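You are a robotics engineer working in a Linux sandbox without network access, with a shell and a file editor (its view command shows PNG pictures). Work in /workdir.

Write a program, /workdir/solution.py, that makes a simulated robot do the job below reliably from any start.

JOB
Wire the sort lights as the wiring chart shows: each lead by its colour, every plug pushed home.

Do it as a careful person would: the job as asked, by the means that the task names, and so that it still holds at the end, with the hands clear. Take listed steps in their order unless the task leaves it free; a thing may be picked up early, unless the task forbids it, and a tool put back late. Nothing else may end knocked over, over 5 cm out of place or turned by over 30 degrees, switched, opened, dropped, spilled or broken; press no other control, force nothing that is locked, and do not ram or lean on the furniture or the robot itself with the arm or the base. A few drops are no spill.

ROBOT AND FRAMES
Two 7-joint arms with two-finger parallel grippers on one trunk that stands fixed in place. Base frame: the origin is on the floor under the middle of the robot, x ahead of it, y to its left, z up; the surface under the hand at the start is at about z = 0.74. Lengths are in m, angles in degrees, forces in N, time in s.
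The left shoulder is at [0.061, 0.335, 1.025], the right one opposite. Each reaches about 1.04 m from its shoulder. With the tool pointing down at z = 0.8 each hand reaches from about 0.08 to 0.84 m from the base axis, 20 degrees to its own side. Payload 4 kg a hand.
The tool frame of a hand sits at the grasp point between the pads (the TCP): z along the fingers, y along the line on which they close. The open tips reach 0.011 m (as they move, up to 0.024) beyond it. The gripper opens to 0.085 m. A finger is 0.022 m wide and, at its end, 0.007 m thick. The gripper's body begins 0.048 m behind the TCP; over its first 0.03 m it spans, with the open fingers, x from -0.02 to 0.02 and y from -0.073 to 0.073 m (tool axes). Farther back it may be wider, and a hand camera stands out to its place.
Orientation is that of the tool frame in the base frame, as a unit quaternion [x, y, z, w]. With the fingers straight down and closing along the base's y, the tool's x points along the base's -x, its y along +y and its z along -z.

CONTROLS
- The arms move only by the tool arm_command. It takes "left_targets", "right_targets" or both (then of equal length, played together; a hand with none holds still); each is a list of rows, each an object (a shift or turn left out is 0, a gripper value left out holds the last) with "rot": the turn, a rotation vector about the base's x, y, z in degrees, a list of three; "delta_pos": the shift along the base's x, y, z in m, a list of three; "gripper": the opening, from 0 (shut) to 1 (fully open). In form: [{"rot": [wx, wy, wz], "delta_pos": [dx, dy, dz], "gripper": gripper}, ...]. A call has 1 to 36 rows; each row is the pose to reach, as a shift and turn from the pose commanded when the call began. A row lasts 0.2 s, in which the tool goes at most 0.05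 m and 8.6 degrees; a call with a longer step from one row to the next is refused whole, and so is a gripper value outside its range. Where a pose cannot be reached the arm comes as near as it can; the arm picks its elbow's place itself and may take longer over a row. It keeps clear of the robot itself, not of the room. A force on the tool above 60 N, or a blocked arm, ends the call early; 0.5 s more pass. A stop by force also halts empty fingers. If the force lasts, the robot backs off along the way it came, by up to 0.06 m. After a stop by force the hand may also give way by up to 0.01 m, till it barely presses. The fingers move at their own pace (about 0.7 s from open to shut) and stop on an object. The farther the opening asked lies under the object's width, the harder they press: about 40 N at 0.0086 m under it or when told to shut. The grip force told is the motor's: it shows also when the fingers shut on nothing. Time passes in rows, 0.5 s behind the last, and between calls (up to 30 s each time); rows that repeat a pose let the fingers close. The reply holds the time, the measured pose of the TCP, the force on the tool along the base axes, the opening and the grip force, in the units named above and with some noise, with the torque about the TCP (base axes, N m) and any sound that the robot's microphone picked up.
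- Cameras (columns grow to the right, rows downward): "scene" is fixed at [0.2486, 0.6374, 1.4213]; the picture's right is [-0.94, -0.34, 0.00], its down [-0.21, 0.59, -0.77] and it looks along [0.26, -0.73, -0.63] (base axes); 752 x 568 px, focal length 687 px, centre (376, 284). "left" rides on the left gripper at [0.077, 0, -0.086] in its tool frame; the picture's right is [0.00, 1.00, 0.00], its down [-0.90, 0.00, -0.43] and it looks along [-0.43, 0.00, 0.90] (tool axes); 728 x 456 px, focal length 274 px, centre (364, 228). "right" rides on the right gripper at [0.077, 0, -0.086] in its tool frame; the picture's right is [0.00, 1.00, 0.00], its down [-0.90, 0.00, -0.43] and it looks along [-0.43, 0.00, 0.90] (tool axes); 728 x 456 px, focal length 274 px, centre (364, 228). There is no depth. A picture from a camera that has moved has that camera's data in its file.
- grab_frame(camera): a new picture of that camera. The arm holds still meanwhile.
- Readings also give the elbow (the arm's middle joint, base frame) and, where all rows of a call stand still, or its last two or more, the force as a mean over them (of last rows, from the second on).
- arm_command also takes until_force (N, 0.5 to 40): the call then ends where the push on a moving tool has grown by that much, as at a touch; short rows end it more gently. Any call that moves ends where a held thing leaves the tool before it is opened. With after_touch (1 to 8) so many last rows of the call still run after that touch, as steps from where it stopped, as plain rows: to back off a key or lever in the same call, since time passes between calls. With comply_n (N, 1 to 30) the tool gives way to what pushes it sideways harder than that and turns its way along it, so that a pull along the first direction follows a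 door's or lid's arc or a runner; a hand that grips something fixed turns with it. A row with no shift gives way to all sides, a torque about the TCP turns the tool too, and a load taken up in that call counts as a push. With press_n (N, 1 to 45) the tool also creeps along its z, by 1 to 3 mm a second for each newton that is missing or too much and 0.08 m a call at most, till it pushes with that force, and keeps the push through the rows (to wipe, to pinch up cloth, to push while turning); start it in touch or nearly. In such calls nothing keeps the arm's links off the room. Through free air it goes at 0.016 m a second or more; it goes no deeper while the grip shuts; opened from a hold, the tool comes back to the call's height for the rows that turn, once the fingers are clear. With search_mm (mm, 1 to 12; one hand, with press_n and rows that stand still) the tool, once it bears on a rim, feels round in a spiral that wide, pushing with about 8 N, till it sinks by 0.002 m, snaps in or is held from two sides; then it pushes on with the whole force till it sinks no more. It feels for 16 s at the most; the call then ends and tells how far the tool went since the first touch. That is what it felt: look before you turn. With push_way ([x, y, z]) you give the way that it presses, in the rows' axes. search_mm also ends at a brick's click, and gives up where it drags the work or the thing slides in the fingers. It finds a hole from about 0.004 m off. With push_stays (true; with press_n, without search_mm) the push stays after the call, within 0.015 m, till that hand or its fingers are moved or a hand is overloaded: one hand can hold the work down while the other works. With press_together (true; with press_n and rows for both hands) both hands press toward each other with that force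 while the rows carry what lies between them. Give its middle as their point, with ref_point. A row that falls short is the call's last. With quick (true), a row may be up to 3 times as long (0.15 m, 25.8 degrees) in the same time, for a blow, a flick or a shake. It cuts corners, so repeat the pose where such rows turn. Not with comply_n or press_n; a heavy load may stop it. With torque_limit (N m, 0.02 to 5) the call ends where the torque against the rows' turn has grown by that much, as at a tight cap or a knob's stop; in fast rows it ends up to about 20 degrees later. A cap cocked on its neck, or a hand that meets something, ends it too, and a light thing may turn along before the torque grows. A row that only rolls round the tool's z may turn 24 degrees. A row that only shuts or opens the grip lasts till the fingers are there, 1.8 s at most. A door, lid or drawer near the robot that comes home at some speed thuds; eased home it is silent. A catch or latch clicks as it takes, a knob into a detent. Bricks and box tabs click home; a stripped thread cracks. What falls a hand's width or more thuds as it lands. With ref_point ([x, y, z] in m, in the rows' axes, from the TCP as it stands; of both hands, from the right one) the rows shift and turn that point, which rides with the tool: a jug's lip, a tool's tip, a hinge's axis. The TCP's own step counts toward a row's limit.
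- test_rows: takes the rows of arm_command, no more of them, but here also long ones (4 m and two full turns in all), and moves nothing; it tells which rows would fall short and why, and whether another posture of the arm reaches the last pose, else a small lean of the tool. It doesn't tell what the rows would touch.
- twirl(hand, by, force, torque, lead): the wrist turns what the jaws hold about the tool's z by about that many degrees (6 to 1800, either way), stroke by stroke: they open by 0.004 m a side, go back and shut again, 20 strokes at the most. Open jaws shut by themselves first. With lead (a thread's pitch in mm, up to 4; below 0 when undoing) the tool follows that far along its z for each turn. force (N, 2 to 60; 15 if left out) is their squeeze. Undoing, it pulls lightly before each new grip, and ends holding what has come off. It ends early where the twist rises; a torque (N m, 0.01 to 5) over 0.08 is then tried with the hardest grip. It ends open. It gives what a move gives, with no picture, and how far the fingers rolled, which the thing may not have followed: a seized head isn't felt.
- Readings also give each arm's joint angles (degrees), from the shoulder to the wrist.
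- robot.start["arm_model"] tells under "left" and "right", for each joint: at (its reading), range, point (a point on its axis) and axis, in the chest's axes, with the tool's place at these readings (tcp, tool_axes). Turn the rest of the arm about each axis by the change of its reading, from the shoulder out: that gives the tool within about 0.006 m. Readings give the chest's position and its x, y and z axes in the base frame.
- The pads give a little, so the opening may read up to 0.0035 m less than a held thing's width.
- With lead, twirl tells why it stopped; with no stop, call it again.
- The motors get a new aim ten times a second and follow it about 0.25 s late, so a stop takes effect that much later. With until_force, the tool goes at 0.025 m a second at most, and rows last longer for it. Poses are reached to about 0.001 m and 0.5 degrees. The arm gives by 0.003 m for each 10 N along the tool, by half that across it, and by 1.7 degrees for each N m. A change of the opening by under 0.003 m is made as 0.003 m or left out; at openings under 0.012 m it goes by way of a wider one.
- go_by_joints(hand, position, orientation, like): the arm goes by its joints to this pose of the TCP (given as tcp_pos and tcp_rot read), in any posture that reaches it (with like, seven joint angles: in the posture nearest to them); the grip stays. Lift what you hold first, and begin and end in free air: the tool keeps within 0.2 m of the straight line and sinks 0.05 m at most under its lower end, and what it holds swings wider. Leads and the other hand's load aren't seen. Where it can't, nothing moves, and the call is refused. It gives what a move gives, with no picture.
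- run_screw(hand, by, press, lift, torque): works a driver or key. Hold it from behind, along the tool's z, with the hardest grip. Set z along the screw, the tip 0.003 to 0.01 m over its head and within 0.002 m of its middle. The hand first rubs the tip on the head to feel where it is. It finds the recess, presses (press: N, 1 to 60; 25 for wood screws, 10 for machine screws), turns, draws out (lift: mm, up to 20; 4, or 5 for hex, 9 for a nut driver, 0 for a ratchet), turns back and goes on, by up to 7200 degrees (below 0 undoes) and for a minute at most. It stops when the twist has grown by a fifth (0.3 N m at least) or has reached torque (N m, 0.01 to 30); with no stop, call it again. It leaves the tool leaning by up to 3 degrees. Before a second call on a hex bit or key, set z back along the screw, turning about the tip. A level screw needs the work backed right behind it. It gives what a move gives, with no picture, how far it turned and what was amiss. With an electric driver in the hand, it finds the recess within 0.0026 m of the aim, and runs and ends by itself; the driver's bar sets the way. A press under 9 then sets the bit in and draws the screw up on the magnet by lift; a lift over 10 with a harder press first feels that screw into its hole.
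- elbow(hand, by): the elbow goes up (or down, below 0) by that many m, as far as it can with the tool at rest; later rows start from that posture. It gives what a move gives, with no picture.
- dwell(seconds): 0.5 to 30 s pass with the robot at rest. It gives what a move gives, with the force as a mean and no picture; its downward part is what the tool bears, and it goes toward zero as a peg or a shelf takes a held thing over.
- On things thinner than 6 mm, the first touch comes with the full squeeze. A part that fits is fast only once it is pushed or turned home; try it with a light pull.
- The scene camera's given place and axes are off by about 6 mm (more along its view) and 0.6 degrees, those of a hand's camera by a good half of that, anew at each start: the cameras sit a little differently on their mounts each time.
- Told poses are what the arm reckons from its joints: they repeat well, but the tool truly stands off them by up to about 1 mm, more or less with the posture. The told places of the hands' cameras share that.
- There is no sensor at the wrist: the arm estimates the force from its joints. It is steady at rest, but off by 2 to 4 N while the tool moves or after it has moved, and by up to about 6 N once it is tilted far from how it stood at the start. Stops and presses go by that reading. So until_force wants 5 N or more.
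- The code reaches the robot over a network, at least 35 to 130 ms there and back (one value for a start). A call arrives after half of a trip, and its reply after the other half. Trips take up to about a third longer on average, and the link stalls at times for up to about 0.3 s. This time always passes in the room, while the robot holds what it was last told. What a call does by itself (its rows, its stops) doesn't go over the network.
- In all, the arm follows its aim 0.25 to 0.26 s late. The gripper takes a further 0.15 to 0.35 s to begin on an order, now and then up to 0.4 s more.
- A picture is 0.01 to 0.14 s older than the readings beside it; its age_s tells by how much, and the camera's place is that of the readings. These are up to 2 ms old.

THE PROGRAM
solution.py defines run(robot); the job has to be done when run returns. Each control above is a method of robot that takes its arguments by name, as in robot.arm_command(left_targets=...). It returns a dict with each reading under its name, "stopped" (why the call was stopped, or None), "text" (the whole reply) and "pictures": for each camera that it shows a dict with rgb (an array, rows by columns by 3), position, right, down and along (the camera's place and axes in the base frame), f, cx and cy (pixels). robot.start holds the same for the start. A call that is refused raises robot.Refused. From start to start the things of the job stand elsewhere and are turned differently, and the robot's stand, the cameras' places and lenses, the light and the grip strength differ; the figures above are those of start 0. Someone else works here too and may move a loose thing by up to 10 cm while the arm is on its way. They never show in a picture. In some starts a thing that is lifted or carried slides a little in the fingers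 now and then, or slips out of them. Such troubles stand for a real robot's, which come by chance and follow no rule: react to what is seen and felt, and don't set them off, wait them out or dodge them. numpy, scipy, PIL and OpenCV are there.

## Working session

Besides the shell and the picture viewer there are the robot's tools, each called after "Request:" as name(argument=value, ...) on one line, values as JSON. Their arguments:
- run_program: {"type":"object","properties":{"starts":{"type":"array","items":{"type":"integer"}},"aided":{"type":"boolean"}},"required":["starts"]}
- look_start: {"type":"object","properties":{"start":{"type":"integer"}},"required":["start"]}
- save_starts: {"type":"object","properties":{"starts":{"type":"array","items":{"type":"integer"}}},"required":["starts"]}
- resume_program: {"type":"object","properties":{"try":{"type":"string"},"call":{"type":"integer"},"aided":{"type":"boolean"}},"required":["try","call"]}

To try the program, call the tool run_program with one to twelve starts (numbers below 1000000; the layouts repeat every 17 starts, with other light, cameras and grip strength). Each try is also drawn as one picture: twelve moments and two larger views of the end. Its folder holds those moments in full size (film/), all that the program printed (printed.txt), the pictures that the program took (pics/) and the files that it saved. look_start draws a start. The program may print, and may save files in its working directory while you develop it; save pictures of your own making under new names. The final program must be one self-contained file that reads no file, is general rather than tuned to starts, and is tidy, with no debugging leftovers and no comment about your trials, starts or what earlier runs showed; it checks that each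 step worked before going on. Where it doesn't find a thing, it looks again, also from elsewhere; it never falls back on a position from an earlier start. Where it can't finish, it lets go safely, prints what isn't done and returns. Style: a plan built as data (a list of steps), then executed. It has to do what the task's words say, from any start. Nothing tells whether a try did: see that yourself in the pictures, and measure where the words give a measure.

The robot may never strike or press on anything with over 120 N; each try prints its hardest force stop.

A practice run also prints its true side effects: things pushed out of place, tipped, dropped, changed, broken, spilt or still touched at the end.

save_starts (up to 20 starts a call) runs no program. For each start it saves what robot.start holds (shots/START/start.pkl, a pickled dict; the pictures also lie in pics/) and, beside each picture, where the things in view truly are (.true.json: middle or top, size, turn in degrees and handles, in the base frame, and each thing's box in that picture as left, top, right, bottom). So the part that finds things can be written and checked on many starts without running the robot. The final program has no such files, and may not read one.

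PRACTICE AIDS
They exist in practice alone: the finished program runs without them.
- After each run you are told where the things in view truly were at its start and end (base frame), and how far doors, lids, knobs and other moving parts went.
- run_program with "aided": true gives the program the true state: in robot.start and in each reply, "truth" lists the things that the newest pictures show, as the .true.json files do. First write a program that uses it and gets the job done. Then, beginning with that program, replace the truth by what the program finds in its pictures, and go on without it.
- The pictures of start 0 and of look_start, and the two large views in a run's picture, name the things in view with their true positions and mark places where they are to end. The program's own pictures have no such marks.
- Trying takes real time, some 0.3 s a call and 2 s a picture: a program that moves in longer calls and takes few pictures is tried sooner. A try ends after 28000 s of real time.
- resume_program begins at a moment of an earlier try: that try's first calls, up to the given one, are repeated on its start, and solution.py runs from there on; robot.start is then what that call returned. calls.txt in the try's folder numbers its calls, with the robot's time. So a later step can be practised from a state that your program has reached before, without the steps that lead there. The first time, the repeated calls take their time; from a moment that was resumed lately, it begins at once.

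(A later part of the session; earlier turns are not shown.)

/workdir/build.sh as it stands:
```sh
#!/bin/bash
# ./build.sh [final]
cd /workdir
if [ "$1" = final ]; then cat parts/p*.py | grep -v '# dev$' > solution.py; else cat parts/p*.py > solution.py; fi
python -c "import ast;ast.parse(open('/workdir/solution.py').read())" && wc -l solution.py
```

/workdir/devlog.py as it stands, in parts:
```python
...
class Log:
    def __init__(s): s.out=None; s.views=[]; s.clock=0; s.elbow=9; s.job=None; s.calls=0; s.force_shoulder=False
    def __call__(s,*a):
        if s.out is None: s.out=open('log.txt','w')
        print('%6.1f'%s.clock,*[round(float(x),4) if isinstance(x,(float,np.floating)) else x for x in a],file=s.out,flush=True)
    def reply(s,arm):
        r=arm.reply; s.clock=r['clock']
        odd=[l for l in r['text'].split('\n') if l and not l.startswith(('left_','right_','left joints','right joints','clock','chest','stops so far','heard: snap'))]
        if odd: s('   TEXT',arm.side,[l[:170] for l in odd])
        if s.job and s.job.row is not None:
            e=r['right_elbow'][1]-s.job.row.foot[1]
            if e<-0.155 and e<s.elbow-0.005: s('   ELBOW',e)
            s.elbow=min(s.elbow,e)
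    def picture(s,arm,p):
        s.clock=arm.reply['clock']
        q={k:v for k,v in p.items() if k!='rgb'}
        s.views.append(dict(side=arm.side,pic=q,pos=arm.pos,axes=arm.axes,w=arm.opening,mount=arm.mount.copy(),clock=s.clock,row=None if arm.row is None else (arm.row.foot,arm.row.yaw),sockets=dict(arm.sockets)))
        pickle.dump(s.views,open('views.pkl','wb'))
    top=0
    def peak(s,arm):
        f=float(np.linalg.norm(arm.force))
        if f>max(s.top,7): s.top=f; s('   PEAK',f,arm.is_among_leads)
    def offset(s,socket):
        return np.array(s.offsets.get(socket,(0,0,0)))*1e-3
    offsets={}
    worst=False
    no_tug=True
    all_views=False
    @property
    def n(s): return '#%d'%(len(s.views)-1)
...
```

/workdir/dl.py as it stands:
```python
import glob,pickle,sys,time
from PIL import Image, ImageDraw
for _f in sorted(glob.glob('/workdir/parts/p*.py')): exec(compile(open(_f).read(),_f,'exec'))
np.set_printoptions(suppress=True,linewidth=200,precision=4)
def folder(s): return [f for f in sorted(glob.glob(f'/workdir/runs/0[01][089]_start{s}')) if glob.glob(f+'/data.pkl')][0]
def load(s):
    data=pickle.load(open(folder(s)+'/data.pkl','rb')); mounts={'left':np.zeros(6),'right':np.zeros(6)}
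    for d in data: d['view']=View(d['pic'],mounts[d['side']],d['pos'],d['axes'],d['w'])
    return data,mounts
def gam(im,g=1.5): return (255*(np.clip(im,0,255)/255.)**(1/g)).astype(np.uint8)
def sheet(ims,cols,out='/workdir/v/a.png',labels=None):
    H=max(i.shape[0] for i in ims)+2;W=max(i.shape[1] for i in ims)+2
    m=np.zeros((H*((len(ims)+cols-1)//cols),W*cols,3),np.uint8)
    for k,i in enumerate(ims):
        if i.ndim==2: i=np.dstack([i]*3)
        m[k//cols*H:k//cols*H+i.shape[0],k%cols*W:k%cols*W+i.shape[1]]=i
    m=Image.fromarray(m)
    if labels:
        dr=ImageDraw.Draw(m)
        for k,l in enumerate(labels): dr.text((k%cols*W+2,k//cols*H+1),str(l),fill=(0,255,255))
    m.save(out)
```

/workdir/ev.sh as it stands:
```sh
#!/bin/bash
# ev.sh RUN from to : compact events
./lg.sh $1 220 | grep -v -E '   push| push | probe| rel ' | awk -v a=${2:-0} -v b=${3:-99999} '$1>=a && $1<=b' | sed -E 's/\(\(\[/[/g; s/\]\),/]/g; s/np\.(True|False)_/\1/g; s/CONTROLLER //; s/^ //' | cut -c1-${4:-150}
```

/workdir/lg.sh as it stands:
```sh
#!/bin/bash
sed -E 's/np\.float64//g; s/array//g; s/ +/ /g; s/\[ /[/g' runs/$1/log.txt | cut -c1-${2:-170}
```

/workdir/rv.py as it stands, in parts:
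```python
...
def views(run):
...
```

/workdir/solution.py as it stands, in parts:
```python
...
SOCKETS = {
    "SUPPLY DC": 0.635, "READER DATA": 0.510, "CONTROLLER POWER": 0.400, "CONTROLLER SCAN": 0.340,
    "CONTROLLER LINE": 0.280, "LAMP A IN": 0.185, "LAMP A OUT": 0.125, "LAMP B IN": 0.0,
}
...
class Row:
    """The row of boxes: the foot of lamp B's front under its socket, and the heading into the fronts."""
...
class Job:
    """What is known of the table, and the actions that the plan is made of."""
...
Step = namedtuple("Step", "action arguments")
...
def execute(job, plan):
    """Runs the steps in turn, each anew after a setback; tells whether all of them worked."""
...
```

Request:
run_program(starts=[130])

```text
start 130: the program ran to its end; ended at 1171 s after 822 calls; force stops 0; side effects: none; picture: runs/033_start130/film.png
truly, at the start (base frame, m): red lead middle [0.455, 0.189, 0.743]; red plug middle [0.505, 0.306, 0.746], turned -59.0 degrees; red plug middle [0.582, 0.177, 0.746], turned -59.0 degrees; grey lead middle [0.49, -0.043, 0.743]; grey plug middle [0.581, 0.026, 0.745], turned -82.0 degrees; grey plug middle [0.597, -0.083, 0.745], turned -82.0 degrees; yellow lead middle [0.408, -0.126, 0.743]; yellow plug middle [0.496, -0.058, 0.747], turned -76.0 degrees; yellow plug middle [0.517, -0.145, 0.747], turned -76.0 degrees; white lead middle [0.45, -0.369, 0.743]; white plug middle [0.51, -0.273, 0.747], turned -58.0 degrees; white plug middle [0.563, -0.358, 0.747], turned -58.0 degrees
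truly, at the end (base frame, m): red lead middle [0.547, 0.173, 0.759]; red plug middle [0.635, 0.29, 0.78], turned -90.0 degrees; red plug middle [0.635, 0.055, 0.779], turned -91.0 degrees; grey lead middle [0.543, 0.086, 0.76]; grey plug middle [0.634, 0.166, 0.78], turned -92.0 degrees; grey plug middle [0.634, -0.005, 0.781], turned -89.0 degrees; yellow lead middle [0.538, -0.112, 0.761]; yellow plug middle [0.636, -0.065, 0.78], turned -90.0 degrees; yellow plug middle [0.636, -0.16, 0.78], turned -90.0 degrees; white lead middle [0.539, -0.282, 0.76]; white plug middle [0.636, -0.22, 0.78], turned -90.0 degrees; white plug middle [0.636, -0.345, 0.779], turned -90.0 degrees
plug_in CONTROLLER SCAN: the grey plug has to be laid in a better place first.
plug_in CONTROLLER SCAN: the grey plug has to be laid in a better place first.
plug_in CONTROLLER SCAN: the grey plug has to be laid in a better place first.
plug_in LAMP A IN: the yellow plug has to be laid in a better place first.
plug_in LAMP A IN: the yellow plug has to be laid in a better place first.
All eight plugs are home.
```

```bash
cd /workdir && ./ev.sh 033_start130 90 9999 190 | grep -v -E "closed|slip|hold w|entered|STEP inspect" | awk '$1<100 || $1>350' | cut -c1-165
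```

```text
94.5 #13 look for red [[0.507, 0.306] 31, 0.9, 0.03), [0.583, 0.178] 31, 0.85, 0.03)]
94.5 STEP find_plugs grey
98.5 #14 look for grey [[0.6 , -0.083] 7, 0.86, 0.03), [0.584, 0.026] 7, 0.81, 0.03)]
98.5 STEP find_plugs yellow
355.2 #32 look for grey []
369.2 #33 look for grey [[0.599, -0.066] -44, 0.61, -0.009)]
386.6 #34 hover [0.5979 -0.0649 0.7455] -46.8 match 0.7759 room -0.0055 11 (0.004, 0.018, 1, 0, -46) [22. 68. -46. 46. 42. 78. 167.]
396.2 #35 gripped grey w 0.0033 43.9 F [1.9 -0.1 1.4] dz 0.0004 fit-plug [0. 0. 0.] in hand [-45. -1.1 19.2] 0.1333
396.2 SETBACK the grey plug has to be laid in a better place first
397.2 lay down [0.5607 -0.1099 0.7397] 0.0
424.9 STEP plug_in SCAN
431.7 #36 look for grey [[0.514, -0.087] -26, 0.64, -0.009)]
443.9 #37 hover [0.5149 -0.0856 0.7455] -26.1 match 0.772 room -0.0085 9 (0.007, 0.018, 1, 0, -26) [32. 56. -25. 64. 23. 64. 150.]
452.8 #38 gripped grey w 0.0077 43.1 F [1.6 -1. 0.4] dz -0.0003 fit-plug [0. 0. 0.] in hand [-27.5 -0. 19.2] 0.0916
452.8 SETBACK the grey plug has to be laid in a better place first
453.9 lay down [0.5407 -0.1306 0.7397] 0.0017
480.9 STEP plug_in SCAN
487.6 #39 look for grey [[0.516, -0.099] 0, 0.8, 0.002)]
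499.8 #40 hover [0.5172 -0.098 0.7455] -1.2 match 0.7972 room 0.0015 7 (0.017, (0.023), 2, 5, -1) [46. 52. 2. 68. 2. 57. 134.]
506.8 #41 gripped grey w 0.0172 43.5 F [0.8 0.3 0.8] dz -0.0002 fit-plug [0. 0. 0.] in hand [-2.4 0. 24.4] 0.872
506.8 SETBACK the grey plug has to be laid in a better place first
507.8 lay down [0.5607 -0.1432 0.7397] 0.0
535.9 STEP plug_in SCAN
542.5 #42 look for grey [[0.566, -0.1 ] 23, 0.74, 0.018)]
556.2 #43 hover [0.5664 -0.0992 0.7455] 23.4 match 0.7711 room 0.0265 7 (0.017, (0.031), 0, 15, 23) [48. 56. 0. 61. 17. 59. 101.]
564.0 #44 gripped grey w 0.0167 43.9 F [1.9 0.1 1.5] dz -0.0002 fit-plug [2. 0.2 0. ] in hand [-4.5 0.2 23.4] 0.781
599.0 pushed True [3.9 -0. -0. ] F [-31.4 6. 5. ]
609.2 #46 seat SCAN [1.2 0.3 0. ] 0.8283
609.2 STEP plug_in SUPPLY DC
625.6 #47 look for red [[0.509, 0.302] 57, 0.85, 0.03)]
636.0 #48 hover [0.5094 0.3025 0.7465] 57.0 match 0.9072 room 0.03 15 (0.013, (0.027), 0, 15, 57) [-13. 42. -41. 110. 58. 50. 59.]
643.7 #49 gripped red w 0.0128 43.9 F [1.7 -1.1 1.5] dz 0.0005 fit-plug [-0.9 -0.5 0. ] in hand [-2.1 -0.5 22.5] 0.9221
672.5 pushed True [-0.5 -0.2 -0.2] F [-13.3 0.4 4.7]
682.0 #51 seat SUPPLY DC [0.8 0.3 0. ] 0.9513
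682.0 STEP plug_in LAMP A IN
700.0 #52 look for yellow [[0.621, -0.226] -30, 0.74, 0.005)]
708.3 #53 hover [0.6211 -0.2261 0.747 ] -29.1 match 0.7755 room 0.0035 15 (0.007, 0.018, 1, 0, -29) [-2. 48. -24. 76. 21. 60. 124.]
717.5 #54 gripped yellow w 0.0077 43.1 F [1.2 1.5 0.4] dz -0.0005 fit-plug [0. 0. 0.] in hand [-27.8 -0. 17.6] 0.2529
717.5 SETBACK the yellow plug has to be laid in a better place first
718.5 lay down [0.5191 -0.2258 0.7402] 0.0015
745.5 STEP plug_in LAMP A IN
749.7 #55 look for yellow [[0.514, -0.231] -44, 0.76, 0.03)]
760.4 #56 hover [0.5149 -0.2321 0.747 ] -45.9 match 0.8837 room 0.0035 15 (0.007, 0.018, 1, 0, -46) [-5. 42. -42. 109. 59. 49. 64.]
768.2 #57 gripped yellow w 0.0077 43.1 F [-0.2 1.8 2.5] dz -0.0002 fit-plug [0. 0. 0.] in hand [-27.5 0. 17.8] 0.2579
768.2 SETBACK the yellow plug has to be laid in a better place first
769.2 lay down [0.5192 -0.1722 0.7402] 0.0069
795.9 STEP plug_in LAMP A IN
801.1 #58 look for yellow [[0.516, -0.182] -32, 0.76, 0.03)]
810.8 #59 hover [0.5169 -0.1826 0.747 ] -32.1 match 0.9172 room 0.03 15 (0.017, (0.031), 0, 15, -32) [-0. 42. -41. 108. 59. 47. 72.]
821.5 #60 gripped yellow w 0.0172 44.2 F [0.2 -0.4 2.2] dz -0.0004 fit-plug [0.2 -0.7 0. ] in hand [-3.4 -0.7 21.3] 0.9347
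851.8 pushed True [1.2 0.1 -0. ] F [-16.8 -3. 3.3]
861.2 #62 seat LAMP A IN [0.7 0.2 0. ] 0.8842
861.2 STEP plug_in LAMP A OUT
876.1 #63 look for white [[0.562, -0.359] 31, 0.84, 0.03), [0.51 , -0.273] 32, 0.79, 0.03)]
899.8 #64 hover [0.5082 -0.2746 0.747 ] 31.5 match 0.808 room 0.03 14 (0.017, (0.031), 0, 15, 31) [43. 44. 62. 120. -73. 50. -84.]
908.3 #65 gripped white w 0.0167 43.8 F [1.3 1.5 1.2] dz 0.0001 fit-plug [1.1 -0.2 0. ] in hand [-4.3 -0.2 22.1] 0.747
938.2 pushed True [2. 0.5 0.3] F [-13.2 -0.5 0.3]
947.7 #67 seat LAMP A OUT [0.5 0.5 0. ] 0.8189
947.7 STEP plug_in LAMP B IN
962.4 #68 look for white [[0.569, -0.353] -23, 0.8, 0.03)]
973.3 #69 hover [0.5686 -0.3535 0.747 ] -22.5 match 0.9106 room 0.03 15 (0.017, (0.031), 0, 15, -23) [44. 56. 72. 110. -70. 52. -144.]
981.9 #70 gripped white w 0.0167 44.1 F [0.6 3.1 2.1] dz -0.0 fit-plug [0.9 -0.7 0. ] in hand [-3.9 -0.7 21.9] 0.7997
1011.8 pushed True [1.9 -0.2 0.7] F [-35.6 -1.3 9.3]
1021.5 #72 seat LAMP B IN [-0.2 0.5 0. ] 0.7631
1055.7 #73 seat SUPPLY DC [0.8 0.2 0. ] 0.9501
1067.0 #74 seat READER DATA [0.2 2.2 0. ] 0.8245
1078.6 #75 seat POWER [0.3 1. 0. ] 0.961
1090.0 #76 seat SCAN [1. 0.2 0. ] 0.8271
1105.0 #77 seat LINE [0.3 0.7 0. ] 0.8609
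1116.4 #78 seat LAMP A IN [0.8 0.2 0. ] 0.8771
1126.8 #79 seat LAMP A OUT [0.3 0.5 0. ] 0.8059
1151.8 #80 seat LAMP B IN [-0.5 0.3 0. ] 0.773
1151.8 STEP clear_hands
```

```bash
cd /workdir && sed -i 's/    no_tug=True/    no_tug=False/' devlog.py && grep grab_frame runs/032_start130/calls.txt | tail -9 | head -2; ./ev.sh 033_start130 90 1030 190 | grep " seat "; ./build.sh; cat >> solution.py <<'E'


def run(robot):
    import pickle,re
    V=pickle.load(open('/workdir/runs/033_start130/views.pkl','rb'))
    st=pickle.load(open('/workdir/shots/120/start.pkl','rb'))
    for k in ('arm_model','chest position','chest axes'): robot.start.setdefault(k,st[k])
    job=Job(robot)
    for side,arm in job.arms.items():
        d=[d for d in V if d['side']==side][-1]
        arm.mount[:]=d['mount']; job.row=arm.row=Row(*d['row']); arm.sockets=d['sockets']
        arm.elbow_span=job.row.foot[1]-0.145, job.row.foot[1]+0.95
    for l in open('/workdir/runs/033_start130/log.txt'):
        m=re.search(r'seat ([A-Z ]+?) \[(.*?)\]',l)
        if m: job.home_gaps.setdefault(m[1],-float(m[2].split()[0])*1e-3)
    for s in (job.tried,job.entered,job.snapped,job.home): s|=set(SOCKETS)
    execute(job, [Step(Job.inspect, (socket,)) for socket in SOCKETS])
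    # force the re-push on the two hemmed-in sockets as well
    for s in ('CONTROLLER POWER','CONTROLLER SCAN','LAMP A OUT'): job.snapped.discard(s)
    execute(job, [Step(Job.inspect, (socket,)) for socket in ('CONTROLLER POWER','CONTROLLER SCAN','LAMP A OUT')])
    execute(job, [Step(Job.clear_hands, ())])
    print(len(job.home))
E
```

```text
657 1015.9 s grab_frame
669 1049.8 s grab_frame
178.7 #21 seat LINE [0.5 0.2 0. ] 0.887
259.8 #26 seat POWER [0.3 0.3 0. ] 0.9524
337.4 #31 seat READER DATA [0.3 0.5 0. ] 0.8037
609.2 #46 seat SCAN [1.2 0.3 0. ] 0.8283
682.0 #51 seat SUPPLY DC [0.8 0.3 0. ] 0.9513
861.2 #62 seat LAMP A IN [0.7 0.2 0. ] 0.8842
947.7 #67 seat LAMP A OUT [0.5 0.5 0. ] 0.8189
1021.5 #72 seat LAMP B IN [-0.2 0.5 0. ] 0.7631
1383 solution.py
```

Request:
resume_program(try="032_start130", call=656)

```text
start 130: the program ran to its end; ended at 1405 s after 302 calls; force stops 0; side effects: none; picture: runs/034_start130/film.png
truly, at the start (base frame, m): red lead middle [0.455, 0.189, 0.743]; red plug middle [0.505, 0.306, 0.746], turned -59.0 degrees; red plug middle [0.582, 0.177, 0.746], turned -59.0 degrees; grey lead middle [0.49, -0.043, 0.743]; grey plug middle [0.581, 0.026, 0.745], turned -82.0 degrees; grey plug middle [0.597, -0.083, 0.745], turned -82.0 degrees; yellow lead middle [0.408, -0.126, 0.743]; yellow plug middle [0.496, -0.058, 0.747], turned -76.0 degrees; yellow plug middle [0.517, -0.145, 0.747], turned -76.0 degrees; white lead middle [0.45, -0.369, 0.743]; white plug middle [0.51, -0.273, 0.747], turned -58.0 degrees; white plug middle [0.563, -0.358, 0.747], turned -58.0 degrees
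truly, at the end (base frame, m): red lead middle [0.547, 0.171, 0.76]; red plug middle [0.635, 0.29, 0.78], turned -89.0 degrees; red plug middle [0.635, 0.055, 0.78], turned -89.0 degrees; grey lead middle [0.546, 0.078, 0.761]; grey plug middle [0.634, 0.165, 0.78], turned -90.0 degrees; grey plug middle [0.634, -0.005, 0.78], turned -90.0 degrees; yellow lead middle [0.538, -0.113, 0.76]; yellow plug middle [0.636, -0.065, 0.78], turned -90.0 degrees; yellow plug middle [0.636, -0.16, 0.779], turned -90.0 degrees; white lead middle [0.539, -0.282, 0.76]; white plug middle [0.636, -0.22, 0.78], turned -90.0 degrees; white plug middle [0.636, -0.345, 0.78], turned -90.0 degrees
8
```

```bash
cd /workdir && ./ev.sh 034_start130 0 9999 190 | grep -v "STEP" | cut -c1-120; ./lg.sh 034_start130 | grep -A14 -m1 "sleeve" | cut -c1-110
```

```text
1043.7 #0 seat SUPPLY DC [0.5 0.2 0. ] 0.9485
1055.0 #1 seat READER DATA [-2. 1.3 0. ] 0.7933
1062.7 sleeve 0.0073 [0.1 -0.7 0.3]
1079.8 TEXT left ['stopped in row 1 (left hand): the arm was blocked; the commanded pose is now the measured one']
1079.8 pushed False [0.6 0.7 0.4] F [-2.6 0.2 2.1]
1089.3 #2 seat READER DATA [0.5 1.2 0. ] 0.816
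1107.0 #3 seat POWER [0.7 0.8 0. ] 0.959
1118.2 #4 seat SCAN [0. 0. 0.] 0.8197
1125.5 sleeve 0.0077 [-0.1 0.6 0. ]
1141.1 TEXT left ['stopped in row 1 (left hand): the arm was blocked; the commanded pose is now the measured one']
1141.1 pushed False [0.7 0.1 0.7] F [-1.6 2.2 0.2]
1150.1 #5 seat SCAN [0.5 0.7 0. ] 0.8195
1171.2 #6 seat LINE [0.5 0.3 0. ] 0.8649
1183.0 #7 seat LAMP A IN [0.2 0.2 0. ] 0.8765
1193.5 #8 seat LAMP A OUT [0.5 0.7 0. ] 0.808
1218.3 #9 seat LAMP B IN [-0.2 0.3 0. ] 0.7428
1245.2 #10 seat POWER [0.7 0.8 0. ] 0.95
1255.4 sleeve 0.0077 [2.2 -0.5 -1. ]
1272.8 TEXT left ['stopped in row 1 (left hand): the arm was blocked; the commanded pose is now the measured one']
1272.8 pushed False [1.7 0.9 0.8] F [-0.4 0.1 1.3]
1281.8 #11 seat POWER [0.5 -0.2 0. ] 0.9623
1299.3 #12 seat SCAN [0.2 0.5 0. ] 0.8371
1306.5 sleeve 0.0077 [1.9 -0.4 0.3]
1323.4 TEXT left ['stopped in row 1 (left hand): the arm was blocked; the commanded pose is now the measured one']
1323.4 pushed False [0.6 0. 0.1] F [-0.9 0.6 0. ]
1332.4 #13 seat SCAN [0.5 0.2 0. ] 0.8284
1354.6 #14 seat LAMP A OUT [0.2 0.5 0. ] 0.7865
1362.0 sleeve 0.0073 [-0.7 2.6 2.1]
1380.1 TEXT right ['stopped in row 1 (right hand): the arm was blocked; the commanded pose is now the measured one']
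1380.1 pushed False [2.7 0.7 -0.7] F [-5.2 0.5 3.1]
1391.5 #15 seat LAMP A OUT [0.2 0.8 0. ] 0.7966
1062.7 sleeve 0.0073 [0.1 -0.7 0.3]
1063.5 push [-2.4 1.5 -0.2] [0. 0.1 0.1] [-4.2 0.1 0.7]
1064.4 push [-2.4 1.3 -0.3] [-0.1 0.2 0. ] [-7.4 -0.4 1.9]
1065.2 push [-2.3 1.5 -0.8] [-0.1 0.3 -0.6] [-11. 0.4 1.2]
1066.0 push [-2.4 0.7 -0.9] [0.1 0.3 0. ] [-13.1 0.4 0.1]
1066.8 push [-0.8 0.8 -1. ] [-0.1 0.2 0.2] [-13.2 -1.1 -0.8]
1067.7 push [-0.8 0.8 -0.8] [0.3 0.3 -0.1] [-18.4 -1.3 -0.2]
1068.5 push [-0.8 1. -0.8] [-0.5 0.1 -0.3] [-20.8 -2. 0.4]
1069.3 push [-0.7 0.8 -0.3] [0. 0.5 -0.2] [-24.3 -2.2 -0.4]
1070.2 push [-0.7 0.6 -0.4] [-0.1 0.2 0.1] [-26.7 -3.3 -0.5]
1071.0 push [-0.7 0.4 -0.4] [0.3 0.1 -0.1] [-29.7 -4.2 0.6]
1071.8 push [-0.5 0.7 0. ] [0. 0.3 -0.3] [-33.1 -4.5 0. ]
1072.7 push [-0.5 0.7 0.1] [-0.3 0.2 -0.2] [-37.5 -5.5 1.6]
1073.5 push [-0.4 0.5 0.2] [0. 0.2 0.2] [-41.7 -5.2 2.6]
1074.3 push [-0.3 0.5 0.2] [-0.1 0.3 0. ] [-42.4 -6.3 4.2]
```

```bash
cd /workdir && ./lg.sh 034_start130 | grep -B4 "TEXT" | cut -c1-100
```

```text
1076.0 push [0.3 0.4 0.2] [0. 0.6 0. ] [-42.8 -6.3 4.9]
1076.8 push [0.3 0.5 0.1] [-0.3 0.3 0.2] [-42.4 -7.2 3.8]
1077.7 push [0.5 0.4 0.1] [-0.1 0.3 0.4] [-42.4 -6.9 4.6]
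1078.5 push [0.6 0.4 0.1] [0.1 0.2 0.4] [-42.3 -6.6 4.8]
1079.8 TEXT left ['stopped in row 1 (left hand): the arm was blocked; the commanded pose is now the 
--
1137.2 push [0.3 -0.2 -1. ] [0.3 0.3 -0.2] [-31.5 2.7 1. ]
1138.1 push [0.4 -0.2 -0.8] [0.1 0.5 0.1] [-31.4 1.5 0.8]
1138.9 push [0.3 -0.1 -0.8] [-0.1 -0.1 -0.1] [-31.5 1.4 0.4]
1139.7 push [0.7 0. 0.2] [0.1 0.6 0. ] [-32.1 0.3 -0.6]
1141.1 TEXT left ['stopped in row 1 (left hand): the arm was blocked; the commanded pose is now the 
--
1269.0 push [1.6 0.7 0.8] [0. 0.3 -0.1] [-37.1 -3.5 1.1]
1269.8 push [1.7 0.9 1. ] [0. 0.7 -0.2] [-37.8 -4.6 1.4]
1270.7 push [1.6 0.8 0.8] [0.3 0.1 0. ] [-38.6 -5.2 2.5]
1271.5 push [1.6 0.9 0.9] [0. 0.1 0. ] [-39.7 -6. 2.8]
1272.8 TEXT left ['stopped in row 1 (left hand): the arm was blocked; the commanded pose is now the 
--
1319.4 push [0.4 0.1 -0.4] [-0.2 0.5 -0.2] [-32.4 -0.7 -0.6]
1320.3 push [0.5 -0.1 0.1] [0.3 -0. 0. ] [-33.5 -2.4 -0.5]
1321.1 push [0.5 0. 0.1] [0.1 0.1 0. ] [-33.7 -2.9 0.2]
1322.0 push [0.6 0. 0.2] [0.1 0.3 -0.1] [-34.6 -3.6 0. ]
1323.4 TEXT left ['stopped in row 1 (left hand): the arm was blocked; the commanded pose is now the 
--
1376.3 push [1.2 0.5 -0.2] [0.2 0.5 0.4] [-42.4 6.5 3.4]
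1377.1 push [1.5 0.8 -0.3] [-0.5 0.6 -0.2] [-42.6 7. 3.7]
1377.9 push [1.6 0.6 -0.4] [-0.2 -0.1 0.1] [-42.8 8.2 4. ]
1378.8 push [2.7 0.7 -0.6] [0. 0.3 0.1] [-42. 7.5 3.8]
1380.1 TEXT right ['stopped in row 1 (right hand): the arm was blocked; the commanded pose is now th
```

```bash
cd /workdir && ./build.sh final && grep -n "LOG\|# dev\|truth\|open(" solution.py; awk 'length>120' solution.py; cp -r parts v/parts_035; cp solution.py v/solution_035_final.py
```

```text
1346 solution.py
```

Request:
run_program(starts=[147,133,134,135,136,137])

```text
start 147: the program ran to its end; ended at 1081 s after 718 calls; force stops 0; side effects: none; picture: runs/035_start147/film.png
truly, at the start (base frame, m): red lead middle [0.455, 0.189, 0.743]; red plug middle [0.505, 0.306, 0.746], turned -59.0 degrees; red plug middle [0.582, 0.177, 0.746], turned -59.0 degrees; grey lead middle [0.49, -0.043, 0.743]; grey plug middle [0.581, 0.026, 0.745], turned -82.0 degrees; grey plug middle [0.597, -0.083, 0.745], turned -82.0 degrees; yellow lead middle [0.408, -0.126, 0.743]; yellow plug middle [0.496, -0.058, 0.747], turned -76.0 degrees; yellow plug middle [0.517, -0.145, 0.747], turned -76.0 degrees; white lead middle [0.45, -0.369, 0.743]; white plug middle [0.51, -0.273, 0.747], turned -58.0 degrees; white plug middle [0.563, -0.358, 0.747], turned -58.0 degrees
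truly, at the end (base frame, m): red lead middle [0.547, 0.172, 0.76]; red plug middle [0.635, 0.29, 0.78], turned -90.0 degrees; red plug middle [0.635, 0.055, 0.78], turned -90.0 degrees; grey lead middle [0.542, 0.08, 0.76]; grey plug middle [0.634, 0.165, 0.78], turned -90.0 degrees; grey plug middle [0.634, -0.005, 0.78], turned -90.0 degrees; yellow lead middle [0.539, -0.112, 0.761]; yellow plug middle [0.636, -0.065, 0.78], turned -90.0 degrees; yellow plug middle [0.636, -0.16, 0.78], turned -90.0 degrees; white lead middle [0.539, -0.282, 0.761]; white plug middle [0.636, -0.22, 0.78], turned -90.0 degrees; white plug middle [0.636, -0.345, 0.78], turned -90.0 degrees; spray bottle trigger middle [0.15, 0.673, 0.975], turned to -0.0 degrees (shut 0.0, open 20.0)
truly, parts that move: spray bottle trigger turns from 0 (shut) to 20 (open) degrees: -0 at the start, -0 to -0 on the way, -0 at the end
plug_in CONTROLLER SCAN: the grey plug has to be laid in a better place first.
plug_in CONTROLLER SCAN: the grey plug has to be laid in a better place first.
All eight plugs are home.

start 133: the program ran to its end; ended at 764 s after 622 calls; force stops 0; side effects: none; picture: runs/035_start133/film.png
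truly, at the start (base frame, m): red lead middle [0.469, 0.325, 0.743]; red plug middle [0.57, 0.402, 0.746], turned -88.0 degrees; red plug middle [0.575, 0.253, 0.746], turned -88.0 degrees; grey lead middle [0.547, 0.189, 0.743]; grey plug middle [0.654, 0.231, 0.745], turned -97.0 degrees; grey plug middle [0.64, 0.121, 0.745], turned -97.0 degrees; yellow lead middle [0.516, -0.044, 0.743]; yellow plug middle [0.625, -0.064, 0.747], turned -125.0 degrees; yellow plug middle [0.573, -0.139, 0.747], turned -125.0 degrees; white lead middle [0.545, -0.255, 0.743]; white plug middle [0.658, -0.244, 0.747], turned -111.0 degrees; white plug middle [0.623, -0.338, 0.747], turned -111.0 degrees
truly, at the end (base frame, m): red lead middle [0.595, 0.222, 0.763]; red plug middle [0.685, 0.34, 0.78], turned -90.0 degrees; red plug middle [0.685, 0.105, 0.78], turned -90.0 degrees; grey lead middle [0.592, 0.13, 0.76]; grey plug middle [0.685, 0.215, 0.78], turned -90.0 degrees; grey plug middle [0.684, 0.045, 0.78], turned -90.0 degrees; yellow lead middle [0.589, -0.063, 0.761]; yellow plug middle [0.686, -0.015, 0.78], turned -90.0 degrees; yellow plug middle [0.686, -0.11, 0.78], turned -90.0 degrees; white lead middle [0.589, -0.232, 0.761]; white plug middle [0.686, -0.17, 0.78], turned -90.0 degrees; spray bottle trigger middle [0.2, 0.723, 0.975], turned to -0.0 degrees (shut 0.0, open 20.0)
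truly, parts that move: spray bottle trigger turns from 0 (shut) to 20 (open) degrees: -0 at the start, -0 to -0 on the way, -0 at the end
All eight plugs are home.

start 134: the program ran to its end; ended at 849 s after 613 calls; force stops 0; side effects: none; picture: runs/035_start134/film.png
truly, at the start (base frame, m): red lead middle [0.551, 0.1, 0.743]; red plug middle [0.657, 0.173, 0.746], turned -91.0 degrees; red plug middle [0.652, 0.024, 0.746], turned -92.0 degrees; grey lead middle [0.557, 0.04, 0.744]; grey plug middle [0.668, 0.063, 0.745], turned -107.0 degrees; grey plug middle [0.636, -0.042, 0.745], turned -108.0 degrees; yellow lead middle [0.537, -0.204, 0.743]; yellow plug middle [0.635, -0.155, 0.747], turned -88.0 degrees; yellow plug middle [0.639, -0.245, 0.747], turned -88.0 degrees; white lead middle [0.553, -0.378, 0.743]; white plug middle [0.626, -0.292, 0.747], turned -67.0 degrees; white plug middle [0.666, -0.384, 0.747], turned -67.0 degrees
truly, at the end (base frame, m): red lead middle [0.597, 0.122, 0.759]; red plug middle [0.685, 0.24, 0.78], turned -90.0 degrees; red plug middle [0.685, 0.005, 0.779], turned -89.0 degrees; grey lead middle [0.592, 0.03, 0.761]; grey plug middle [0.684, 0.115, 0.78], turned -90.0 degrees; grey plug middle [0.684, -0.055, 0.78], turned -90.0 degrees; yellow lead middle [0.589, -0.162, 0.761]; yellow plug middle [0.686, -0.115, 0.78], turned -90.0 degrees; yellow plug middle [0.686, -0.21, 0.78], turned -90.0 degrees; white lead middle [0.589, -0.333, 0.761]; white plug middle [0.686, -0.27, 0.78], turned -90.0 degrees; white plug middle [0.686, -0.395, 0.78], turned -90.0 degrees
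All eight plugs are home.

start 135: the program ran to its end; ended at 838 s after 647 calls; force stops 0; side effects: none; picture: runs/035_start135/film.png
truly, at the start (base frame, m): red lead middle [0.436, 0.426, 0.743]; red plug middle [0.564, 0.43, 0.746], turned -124.0 degrees; red plug middle [0.48, 0.306, 0.746], turned -124.0 degrees; grey lead middle [0.401, 0.068, 0.743]; grey plug middle [0.497, 0.129, 0.745], turned -86.0 degrees; grey plug middle [0.504, 0.019, 0.745], turned -86.0 degrees; yellow lead middle [0.428, -0.11, 0.743]; yellow plug middle [0.526, -0.061, 0.747], turned -88.0 degrees; yellow plug middle [0.53, -0.151, 0.747], turned -87.0 degrees; white lead middle [0.308, -0.27, 0.738]; white plug middle [0.374, -0.179, 0.747], turned -62.0 degrees; white plug middle [0.421, -0.267, 0.747], turned -62.0 degrees; wiring chart middle [0.843, 0.012, 0.873], turned -92.0 degrees
truly, at the end (base frame, m): red lead middle [0.495, 0.222, 0.763]; red plug middle [0.585, 0.34, 0.78], turned -90.0 degrees; red plug middle [0.585, 0.105, 0.78], turned -91.0 degrees; grey lead middle [0.492, 0.13, 0.76]; grey plug middle [0.584, 0.215, 0.78], turned -90.0 degrees; grey plug middle [0.584, 0.045, 0.78], turned -90.0 degrees; yellow lead middle [0.489, -0.063, 0.761]; yellow plug middle [0.586, -0.015, 0.78], turned -90.0 degrees; yellow plug middle [0.586, -0.11, 0.78], turned -90.0 degrees; white lead middle [0.489, -0.233, 0.761]; white plug middle [0.586, -0.17, 0.78], turned -90.0 degrees; white plug middle [0.586, -0.295, 0.78], turned -90.0 degrees
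truly, parts that move: desk lamp switch slides from 0 (shut) to 2 (open) mm: -0 at the start, -0 to -0 on the way, -0 at the end
All eight plugs are home.

start 136: the program ran to its end; ended at 867 s after 642 calls; force stops 0; side effects: none; picture: runs/035_start136/film.png
truly, at the start (base frame, m): red lead middle [0.487, 0.227, 0.743]; red plug middle [0.595, 0.295, 0.746], turned -94.0 degrees; red plug middle [0.585, 0.145, 0.746], turned -94.0 degrees; grey lead middle [0.495, -0.001, 0.743]; grey plug middle [0.595, 0.033, 0.745], turned -93.0 degrees; grey plug middle [0.589, -0.077, 0.745], turned -93.0 degrees; yellow lead middle [0.41, -0.114, 0.743]; yellow plug middle [0.511, -0.069, 0.747], turned -90.0 degrees; yellow plug middle [0.511, -0.159, 0.747], turned -90.0 degrees; white lead middle [0.438, -0.27, 0.743]; white plug middle [0.535, -0.212, 0.747], turned -85.0 degrees; white plug middle [0.543, -0.311, 0.747], turned -85.0 degrees; wiring chart middle [0.885, -0.077, 0.873], turned -88.0 degrees
truly, at the end (base frame, m): red lead middle [0.547, 0.172, 0.759]; red plug middle [0.635, 0.29, 0.78], turned -90.0 degrees; red plug middle [0.635, 0.055, 0.78], turned -90.0 degrees; grey lead middle [0.544, 0.091, 0.759]; grey plug middle [0.634, 0.164, 0.779], turned -88.0 degrees; grey plug middle [0.634, -0.005, 0.78], turned -90.0 degrees; yellow lead middle [0.539, -0.113, 0.761]; yellow plug middle [0.636, -0.065, 0.78], turned -90.0 degrees; yellow plug middle [0.636, -0.16, 0.78], turned -90.0 degrees; white lead middle [0.539, -0.283, 0.761]; white plug middle [0.636, -0.22, 0.78], turned -90.0 degrees; white plug middle [0.636, -0.345, 0.78], turned -90.0 degrees
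All eight plugs are home.

start 137: the program ran to its end; ended at 972 s after 708 calls; force stops 0; side effects: none; picture: runs/035_start137/film.png
truly, at the start (base frame, m): red lead middle [0.439, 0.164, 0.744]; red plug middle [0.485, 0.282, 0.746], turned -56.0 degrees; red plug middle [0.566, 0.159, 0.747], turned -59.0 degrees; grey lead middle [0.501, 0.059, 0.743]; grey plug middle [0.612, 0.092, 0.745], turned -104.0 degrees; grey plug middle [0.586, -0.016, 0.745], turned -100.0 degrees; yellow lead middle [0.483, -0.072, 0.743]; yellow plug middle [0.592, -0.087, 0.747], turned -122.0 degrees; yellow plug middle [0.544, -0.163, 0.747], turned -122.0 degrees; white lead middle [0.349, -0.267, 0.735]; white plug middle [0.456, -0.234, 0.747], turned -99.0 degrees; white plug middle [0.44, -0.333, 0.747], turned -99.0 degrees
truly, at the end (base frame, m): red lead middle [0.546, 0.171, 0.763]; red plug middle [0.635, 0.29, 0.78], turned -89.0 degrees; red plug middle [0.635, 0.055, 0.78], turned -90.0 degrees; grey lead middle [0.542, 0.08, 0.76]; grey plug middle [0.634, 0.165, 0.78], turned -90.0 degrees; grey plug middle [0.634, -0.005, 0.78], turned -90.0 degrees; yellow lead middle [0.539, -0.112, 0.761]; yellow plug middle [0.636, -0.065, 0.78], turned -90.0 degrees; yellow plug middle [0.636, -0.16, 0.78], turned -90.0 degrees; white lead middle [0.539, -0.282, 0.761]; white plug middle [0.636, -0.22, 0.78], turned -90.0 degrees; white plug middle [0.636, -0.345, 0.78], turned -90.0 degrees
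plug_in CONTROLLER POWER: the red plug has to be laid in a better place first.
plug_in CONTROLLER POWER: the red plug has to be laid in a better place first.
All eight plugs are home.
```

```bash
cd /workdir; python - <<'E'
from dl import *
ims=[];lab=[]
for s in (133,135):
    F=sorted(glob.glob(f'/workdir/runs/035_start{s}/pics/*.png'))[-8:]
    for f in F:
        ims.append(cv2.resize(gam(np.array(Image.open(f).convert('RGB'))[::-1,::-1][140:290,319:409],1.4),None,fx=2,fy=2,interpolation=cv2.INTER_CUBIC)); lab.append(f'{s} '+f.split('/')[-1][:-4])
sheet(ims,8,labels=lab)
E
```

```text
(no output)
```

View /workdir/v/a.png

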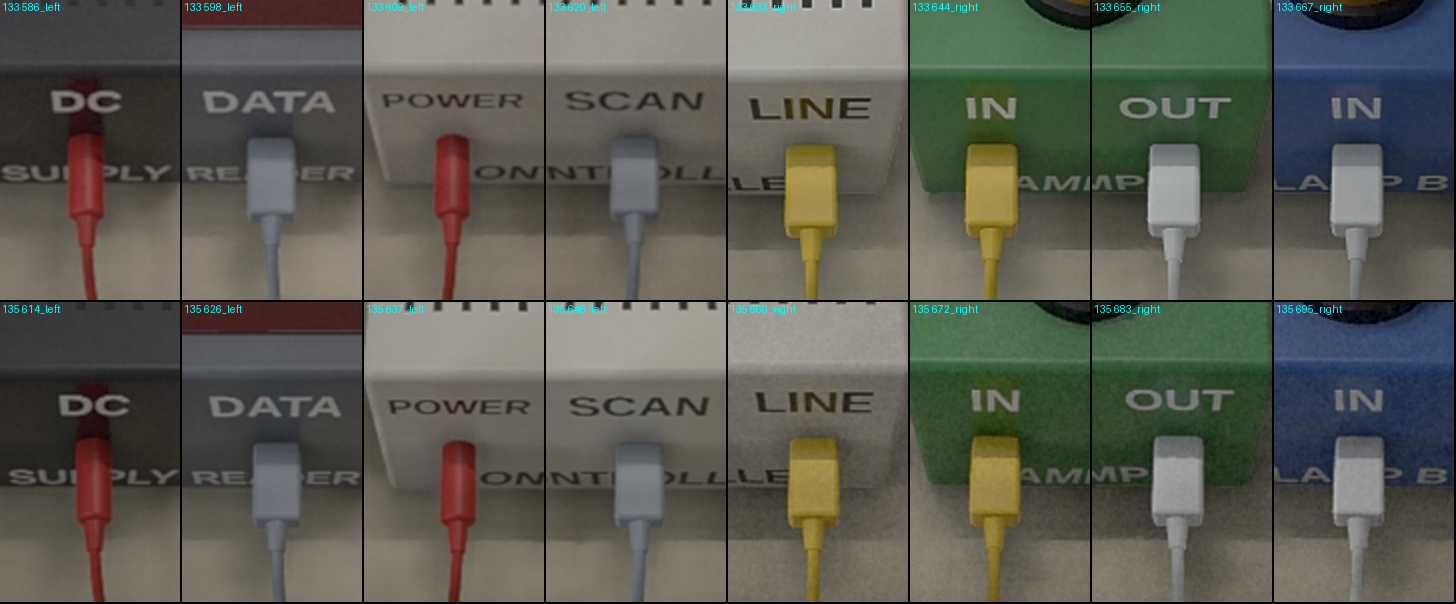

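Request:
run_program(starts=[138,139,140,141,142,143])

```text
start 138: the program ran to its end; ended at 859 s after 613 calls; force stops 0; side effects: none; picture: runs/036_start138/film.png
truly, at the start (base frame, m): red lead middle [0.526, 0.277, 0.743]; red plug middle [0.634, 0.345, 0.746], turned -93.0 degrees; red plug middle [0.625, 0.196, 0.746], turned -93.0 degrees; grey lead middle [0.539, 0.08, 0.743]; grey plug middle [0.639, 0.135, 0.745], turned -90.0 degrees; grey plug middle [0.639, 0.025, 0.745], turned -90.0 degrees; yellow lead middle [0.539, -0.128, 0.743]; yellow plug middle [0.647, -0.106, 0.747], turned -103.0 degrees; yellow plug middle [0.628, -0.194, 0.747], turned -103.0 degrees; white lead middle [0.536, -0.32, 0.743]; white plug middle [0.633, -0.261, 0.747], turned -85.0 degrees; white plug middle [0.642, -0.361, 0.747], turned -85.0 degrees
truly, at the end (base frame, m): red lead middle [0.595, 0.122, 0.763]; red plug middle [0.685, 0.24, 0.78], turned -90.0 degrees; red plug middle [0.685, 0.005, 0.78], turned -90.0 degrees; grey lead middle [0.592, 0.03, 0.76]; grey plug middle [0.685, 0.115, 0.78], turned -90.0 degrees; grey plug middle [0.684, -0.055, 0.78], turned -90.0 degrees; yellow lead middle [0.589, -0.163, 0.761]; yellow plug middle [0.686, -0.115, 0.78], turned -90.0 degrees; yellow plug middle [0.686, -0.21, 0.78], turned -90.0 degrees; white lead middle [0.589, -0.332, 0.761]; white plug middle [0.686, -0.27, 0.78], turned -90.0 degrees; white plug middle [0.686, -0.395, 0.78], turned -90.0 degrees
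All eight plugs are home.

start 139: the program ran to its end; ended at 990 s after 734 calls; force stops 0; side effects: none; picture: runs/036_start139/film.png
truly, at the start (base frame, m): red lead middle [0.485, 0.374, 0.743]; red plug middle [0.601, 0.427, 0.746], turned -102.0 degrees; red plug middle [0.571, 0.28, 0.746], turned -101.0 degrees; grey lead middle [0.528, 0.112, 0.743]; grey plug middle [0.626, 0.172, 0.745], turned -88.0 degrees; grey plug middle [0.63, 0.062, 0.745], turned -88.0 degrees; yellow lead middle [0.569, -0.065, 0.743]; yellow plug middle [0.67, -0.021, 0.747], turned -91.0 degrees; yellow plug middle [0.669, -0.111, 0.747], turned -91.0 degrees; white lead middle [0.431, -0.16, 0.742]; white plug middle [0.542, -0.14, 0.747], turned -106.0 degrees; white plug middle [0.515, -0.236, 0.747], turned -106.0 degrees
truly, at the end (base frame, m): red lead middle [0.597, 0.272, 0.76]; red plug middle [0.685, 0.39, 0.78], turned -90.0 degrees; red plug middle [0.685, 0.155, 0.78], turned -90.0 degrees; grey lead middle [0.592, 0.182, 0.76]; grey plug middle [0.685, 0.265, 0.78], turned -90.0 degrees; grey plug middle [0.684, 0.095, 0.78], turned -91.0 degrees; yellow lead middle [0.589, -0.013, 0.761]; yellow plug middle [0.686, 0.035, 0.78], turned -90.0 degrees; yellow plug middle [0.686, -0.06, 0.78], turned -90.0 degrees; white lead middle [0.589, -0.182, 0.761]; white plug middle [0.686, -0.12, 0.78], turned -90.0 degrees; white plug middle [0.686, -0.245, 0.78], turned -90.0 degrees
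plug_in READER DATA: the grey plug has to be laid in a better place first.
All eight plugs are home.

start 140: the program ran to its end; ended at 894 s after 694 calls; force stops 0; side effects: none; picture: runs/036_start140/film.png
truly, at the start (base frame, m): red lead middle [0.437, 0.268, 0.743]; red plug middle [0.554, 0.317, 0.746], turned -103.0 degrees; red plug middle [0.52, 0.171, 0.746], turned -103.0 degrees; grey lead middle [0.483, -0.033, 0.743]; grey plug middle [0.535, 0.073, 0.745], turned -54.0 degrees; grey plug middle [0.593, -0.021, 0.746], turned -52.0 degrees; yellow lead middle [0.509, -0.078, 0.745]; yellow plug middle [0.622, -0.101, 0.747], turned -119.0 degrees; yellow plug middle [0.565, -0.166, 0.747], turned -122.0 degrees; white lead middle [0.435, -0.264, 0.743]; white plug middle [0.549, -0.269, 0.747], turned -119.0 degrees; white plug middle [0.5, -0.357, 0.747], turned -119.0 degrees
truly, at the end (base frame, m): red lead middle [0.546, 0.173, 0.759]; red plug middle [0.635, 0.29, 0.78], turned -90.0 degrees; red plug middle [0.635, 0.055, 0.78], turned -91.0 degrees; grey lead middle [0.552, 0.056, 0.761]; grey plug middle [0.635, 0.165, 0.78], turned -90.0 degrees; grey plug middle [0.634, -0.006, 0.78], turned -89.0 degrees; yellow lead middle [0.546, -0.084, 0.766]; yellow plug middle [0.636, -0.065, 0.78], turned -90.0 degrees; yellow plug middle [0.636, -0.16, 0.78], turned -90.0 degrees; white lead middle [0.539, -0.282, 0.761]; white plug middle [0.636, -0.22, 0.78], turned -90.0 degrees; white plug middle [0.636, -0.345, 0.78], turned -90.0 degrees; spray bottle trigger middle [0.15, 0.673, 0.975], turned to -0.0 degrees (shut 0.0, open 20.0)
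truly, parts that move: spray bottle trigger turns from 0 (shut) to 20 (open) degrees: -0 at the start, -0 to -0 on the way, -0 at the end
plug_in READER DATA: the grey plug has to be laid in a better place first.
plug_in READER DATA: the grey plug has to be laid in a better place first.
All eight plugs are home.

start 141: the program ran to its end; ended at 1160 s after 856 calls; force stops 0; side effects: none; picture: runs/036_start141/film.png
truly, at the start (base frame, m): red lead middle [0.415, 0.187, 0.738]; red plug middle [0.532, 0.235, 0.746], turned -103.0 degrees; red plug middle [0.498, 0.09, 0.746], turned -103.0 degrees; grey lead middle [0.505, -0.035, 0.743]; grey plug middle [0.612, 0.004, 0.745], turned -99.0 degrees; grey plug middle [0.596, -0.104, 0.745], turned -99.0 degrees; yellow lead middle [0.54, -0.206, 0.743]; yellow plug middle [0.646, -0.175, 0.747], turned -97.0 degrees; yellow plug middle [0.634, -0.264, 0.747], turned -97.0 degrees; white lead middle [0.499, -0.424, 0.743]; white plug middle [0.585, -0.35, 0.747], turned -76.0 degrees; white plug middle [0.609, -0.447, 0.747], turned -76.0 degrees
truly, at the end (base frame, m): red lead middle [0.595, 0.123, 0.764]; red plug middle [0.685, 0.24, 0.78], turned -90.0 degrees; red plug middle [0.685, 0.005, 0.78], turned -90.0 degrees; grey lead middle [0.592, 0.03, 0.76]; grey plug middle [0.684, 0.115, 0.78], turned -90.0 degrees; grey plug middle [0.684, -0.055, 0.78], turned -90.0 degrees; yellow lead middle [0.588, -0.162, 0.761]; yellow plug middle [0.686, -0.115, 0.78], turned -90.0 degrees; yellow plug middle [0.686, -0.21, 0.78], turned -90.0 degrees; white lead middle [0.589, -0.333, 0.761]; white plug middle [0.686, -0.27, 0.78], turned -90.0 degrees; white plug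 middle [0.686, -0.395, 0.78], turned -90.0 degrees
plug_in LAMP A OUT: the white plug did not snap into LAMP A OUT.
plug_in LAMP A OUT: the white plug did not find its way into LAMP A OUT.
All eight plugs are home.

start 142: the program ran to its end; ended at 873 s after 633 calls; force stops 0; side effects: none; picture: runs/036_start142/film.png
truly, at the start (base frame, m): red lead middle [0.458, 0.259, 0.743]; red plug middle [0.55, 0.348, 0.746], turned -82.0 degrees; red plug middle [0.571, 0.199, 0.746], turned -82.0 degrees; grey lead middle [0.496, 0.056, 0.743]; grey plug middle [0.608, 0.08, 0.745], turned -107.0 degrees; grey plug middle [0.577, -0.025, 0.745], turned -107.0 degrees; yellow lead middle [0.498, -0.122, 0.743]; yellow plug middle [0.601, -0.081, 0.747], turned -92.0 degrees; yellow plug middle [0.598, -0.171, 0.747], turned -92.0 degrees; white lead middle [0.498, -0.378, 0.743]; white plug middle [0.593, -0.316, 0.747], turned -84.0 degrees; white plug middle [0.605, -0.416, 0.747], turned -84.0 degrees; wiring chart middle [0.896, 0.082, 0.873], turned -91.0 degrees
truly, at the end (base frame, m): red lead middle [0.545, 0.173, 0.763]; red plug middle [0.635, 0.29, 0.78], turned -90.0 degrees; red plug middle [0.635, 0.055, 0.78], turned -90.0 degrees; grey lead middle [0.542, 0.08, 0.76]; grey plug middle [0.634, 0.165, 0.779], turned -90.0 degrees; grey plug middle [0.634, -0.005, 0.78], turned -90.0 degrees; yellow lead middle [0.538, -0.113, 0.761]; yellow plug middle [0.636, -0.065, 0.779], turned -90.0 degrees; yellow plug middle [0.636, -0.16, 0.78], turned -90.0 degrees; white lead middle [0.539, -0.282, 0.761]; white plug middle [0.636, -0.22, 0.78], turned -90.0 degrees; white plug middle [0.636, -0.345, 0.78], turned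 -90.0 degrees
truly, parts that move: desk lamp switch slides from 0 (shut) to 2 (open) mm: -0 at the start, -0 to -0 on the way, -0 at the end
All eight plugs are home.

start 143: the program ran to its end; ended at 915 s after 686 calls; force stops 0; side effects: none; picture: runs/036_start143/film.png
truly, at the start (base frame, m): red lead middle [0.412, 0.171, 0.743]; red plug middle [0.453, 0.292, 0.746], turned -55.0 degrees; red plug middle [0.539, 0.169, 0.746], turned -55.0 degrees; grey lead middle [0.476, -0.047, 0.743]; grey plug middle [0.545, 0.044, 0.745], turned -66.0 degrees; grey plug middle [0.59, -0.057, 0.745], turned -66.0 degrees; yellow lead middle [0.464, -0.116, 0.745]; yellow plug middle [0.574, -0.116, 0.747], turned -115.0 degrees; yellow plug middle [0.538, -0.198, 0.747], turned -114.0 degrees; white lead middle [0.423, -0.286, 0.743]; white plug middle [0.535, -0.269, 0.747], turned -107.0 degrees; white plug middle [0.505, -0.364, 0.747], turned -107.0 degrees
truly, at the end (base frame, m): red lead middle [0.545, 0.172, 0.762]; red plug middle [0.635, 0.29, 0.78], turned -90.0 degrees; red plug middle [0.634, 0.055, 0.779], turned -91.0 degrees; grey lead middle [0.542, 0.08, 0.76]; grey plug middle [0.635, 0.165, 0.78], turned -90.0 degrees; grey plug middle [0.634, -0.005, 0.78], turned -90.0 degrees; yellow lead middle [0.539, -0.113, 0.761]; yellow plug middle [0.636, -0.065, 0.78], turned -90.0 degrees; yellow plug middle [0.636, -0.16, 0.78], turned -90.0 degrees; white lead middle [0.539, -0.282, 0.761]; white plug middle [0.636, -0.22, 0.78], turned -90.0 degrees; white plug middle [0.636, -0.345, 0.78], turned -90.0 degrees
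plug_in READER DATA: the fingers met something on their way down to the grey plug.
plug_in READER DATA: the grey plug has to be laid in a better place first.
All eight plugs are home.
```

```bash
cd /workdir; cmp solution.py v/solution_035_final.py; python - <<'E'
import json
from dl import *
F=sorted(glob.glob('/workdir/runs/036_start141/pics/*.png'))
P=[np.array(json.load(open(f[:-3]+'json'))['position']) for f in F]
ks=[k for k,p in enumerate(P) if k>18 and abs(p[1]+0.27)<0.004 and abs(p[2]-0.865)<0.03 and p[0]>0.5]
print([(F[k].split('/')[-1],P[k].round(3)) for k in ks])
sel=list(range(ks[0]-2,ks[-1]+2))[:16]
sheet([gam(np.array(Image.open(F[k]).convert('RGB'))[::-1,::-1][70:310,224:504],1.3) for k in sel],5,labels=[F[k].split('/')[-1][:-4] for k in sel])
E
```

```text
[('523_right.png', array([ 0.548, -0.271,  0.865]))]
```

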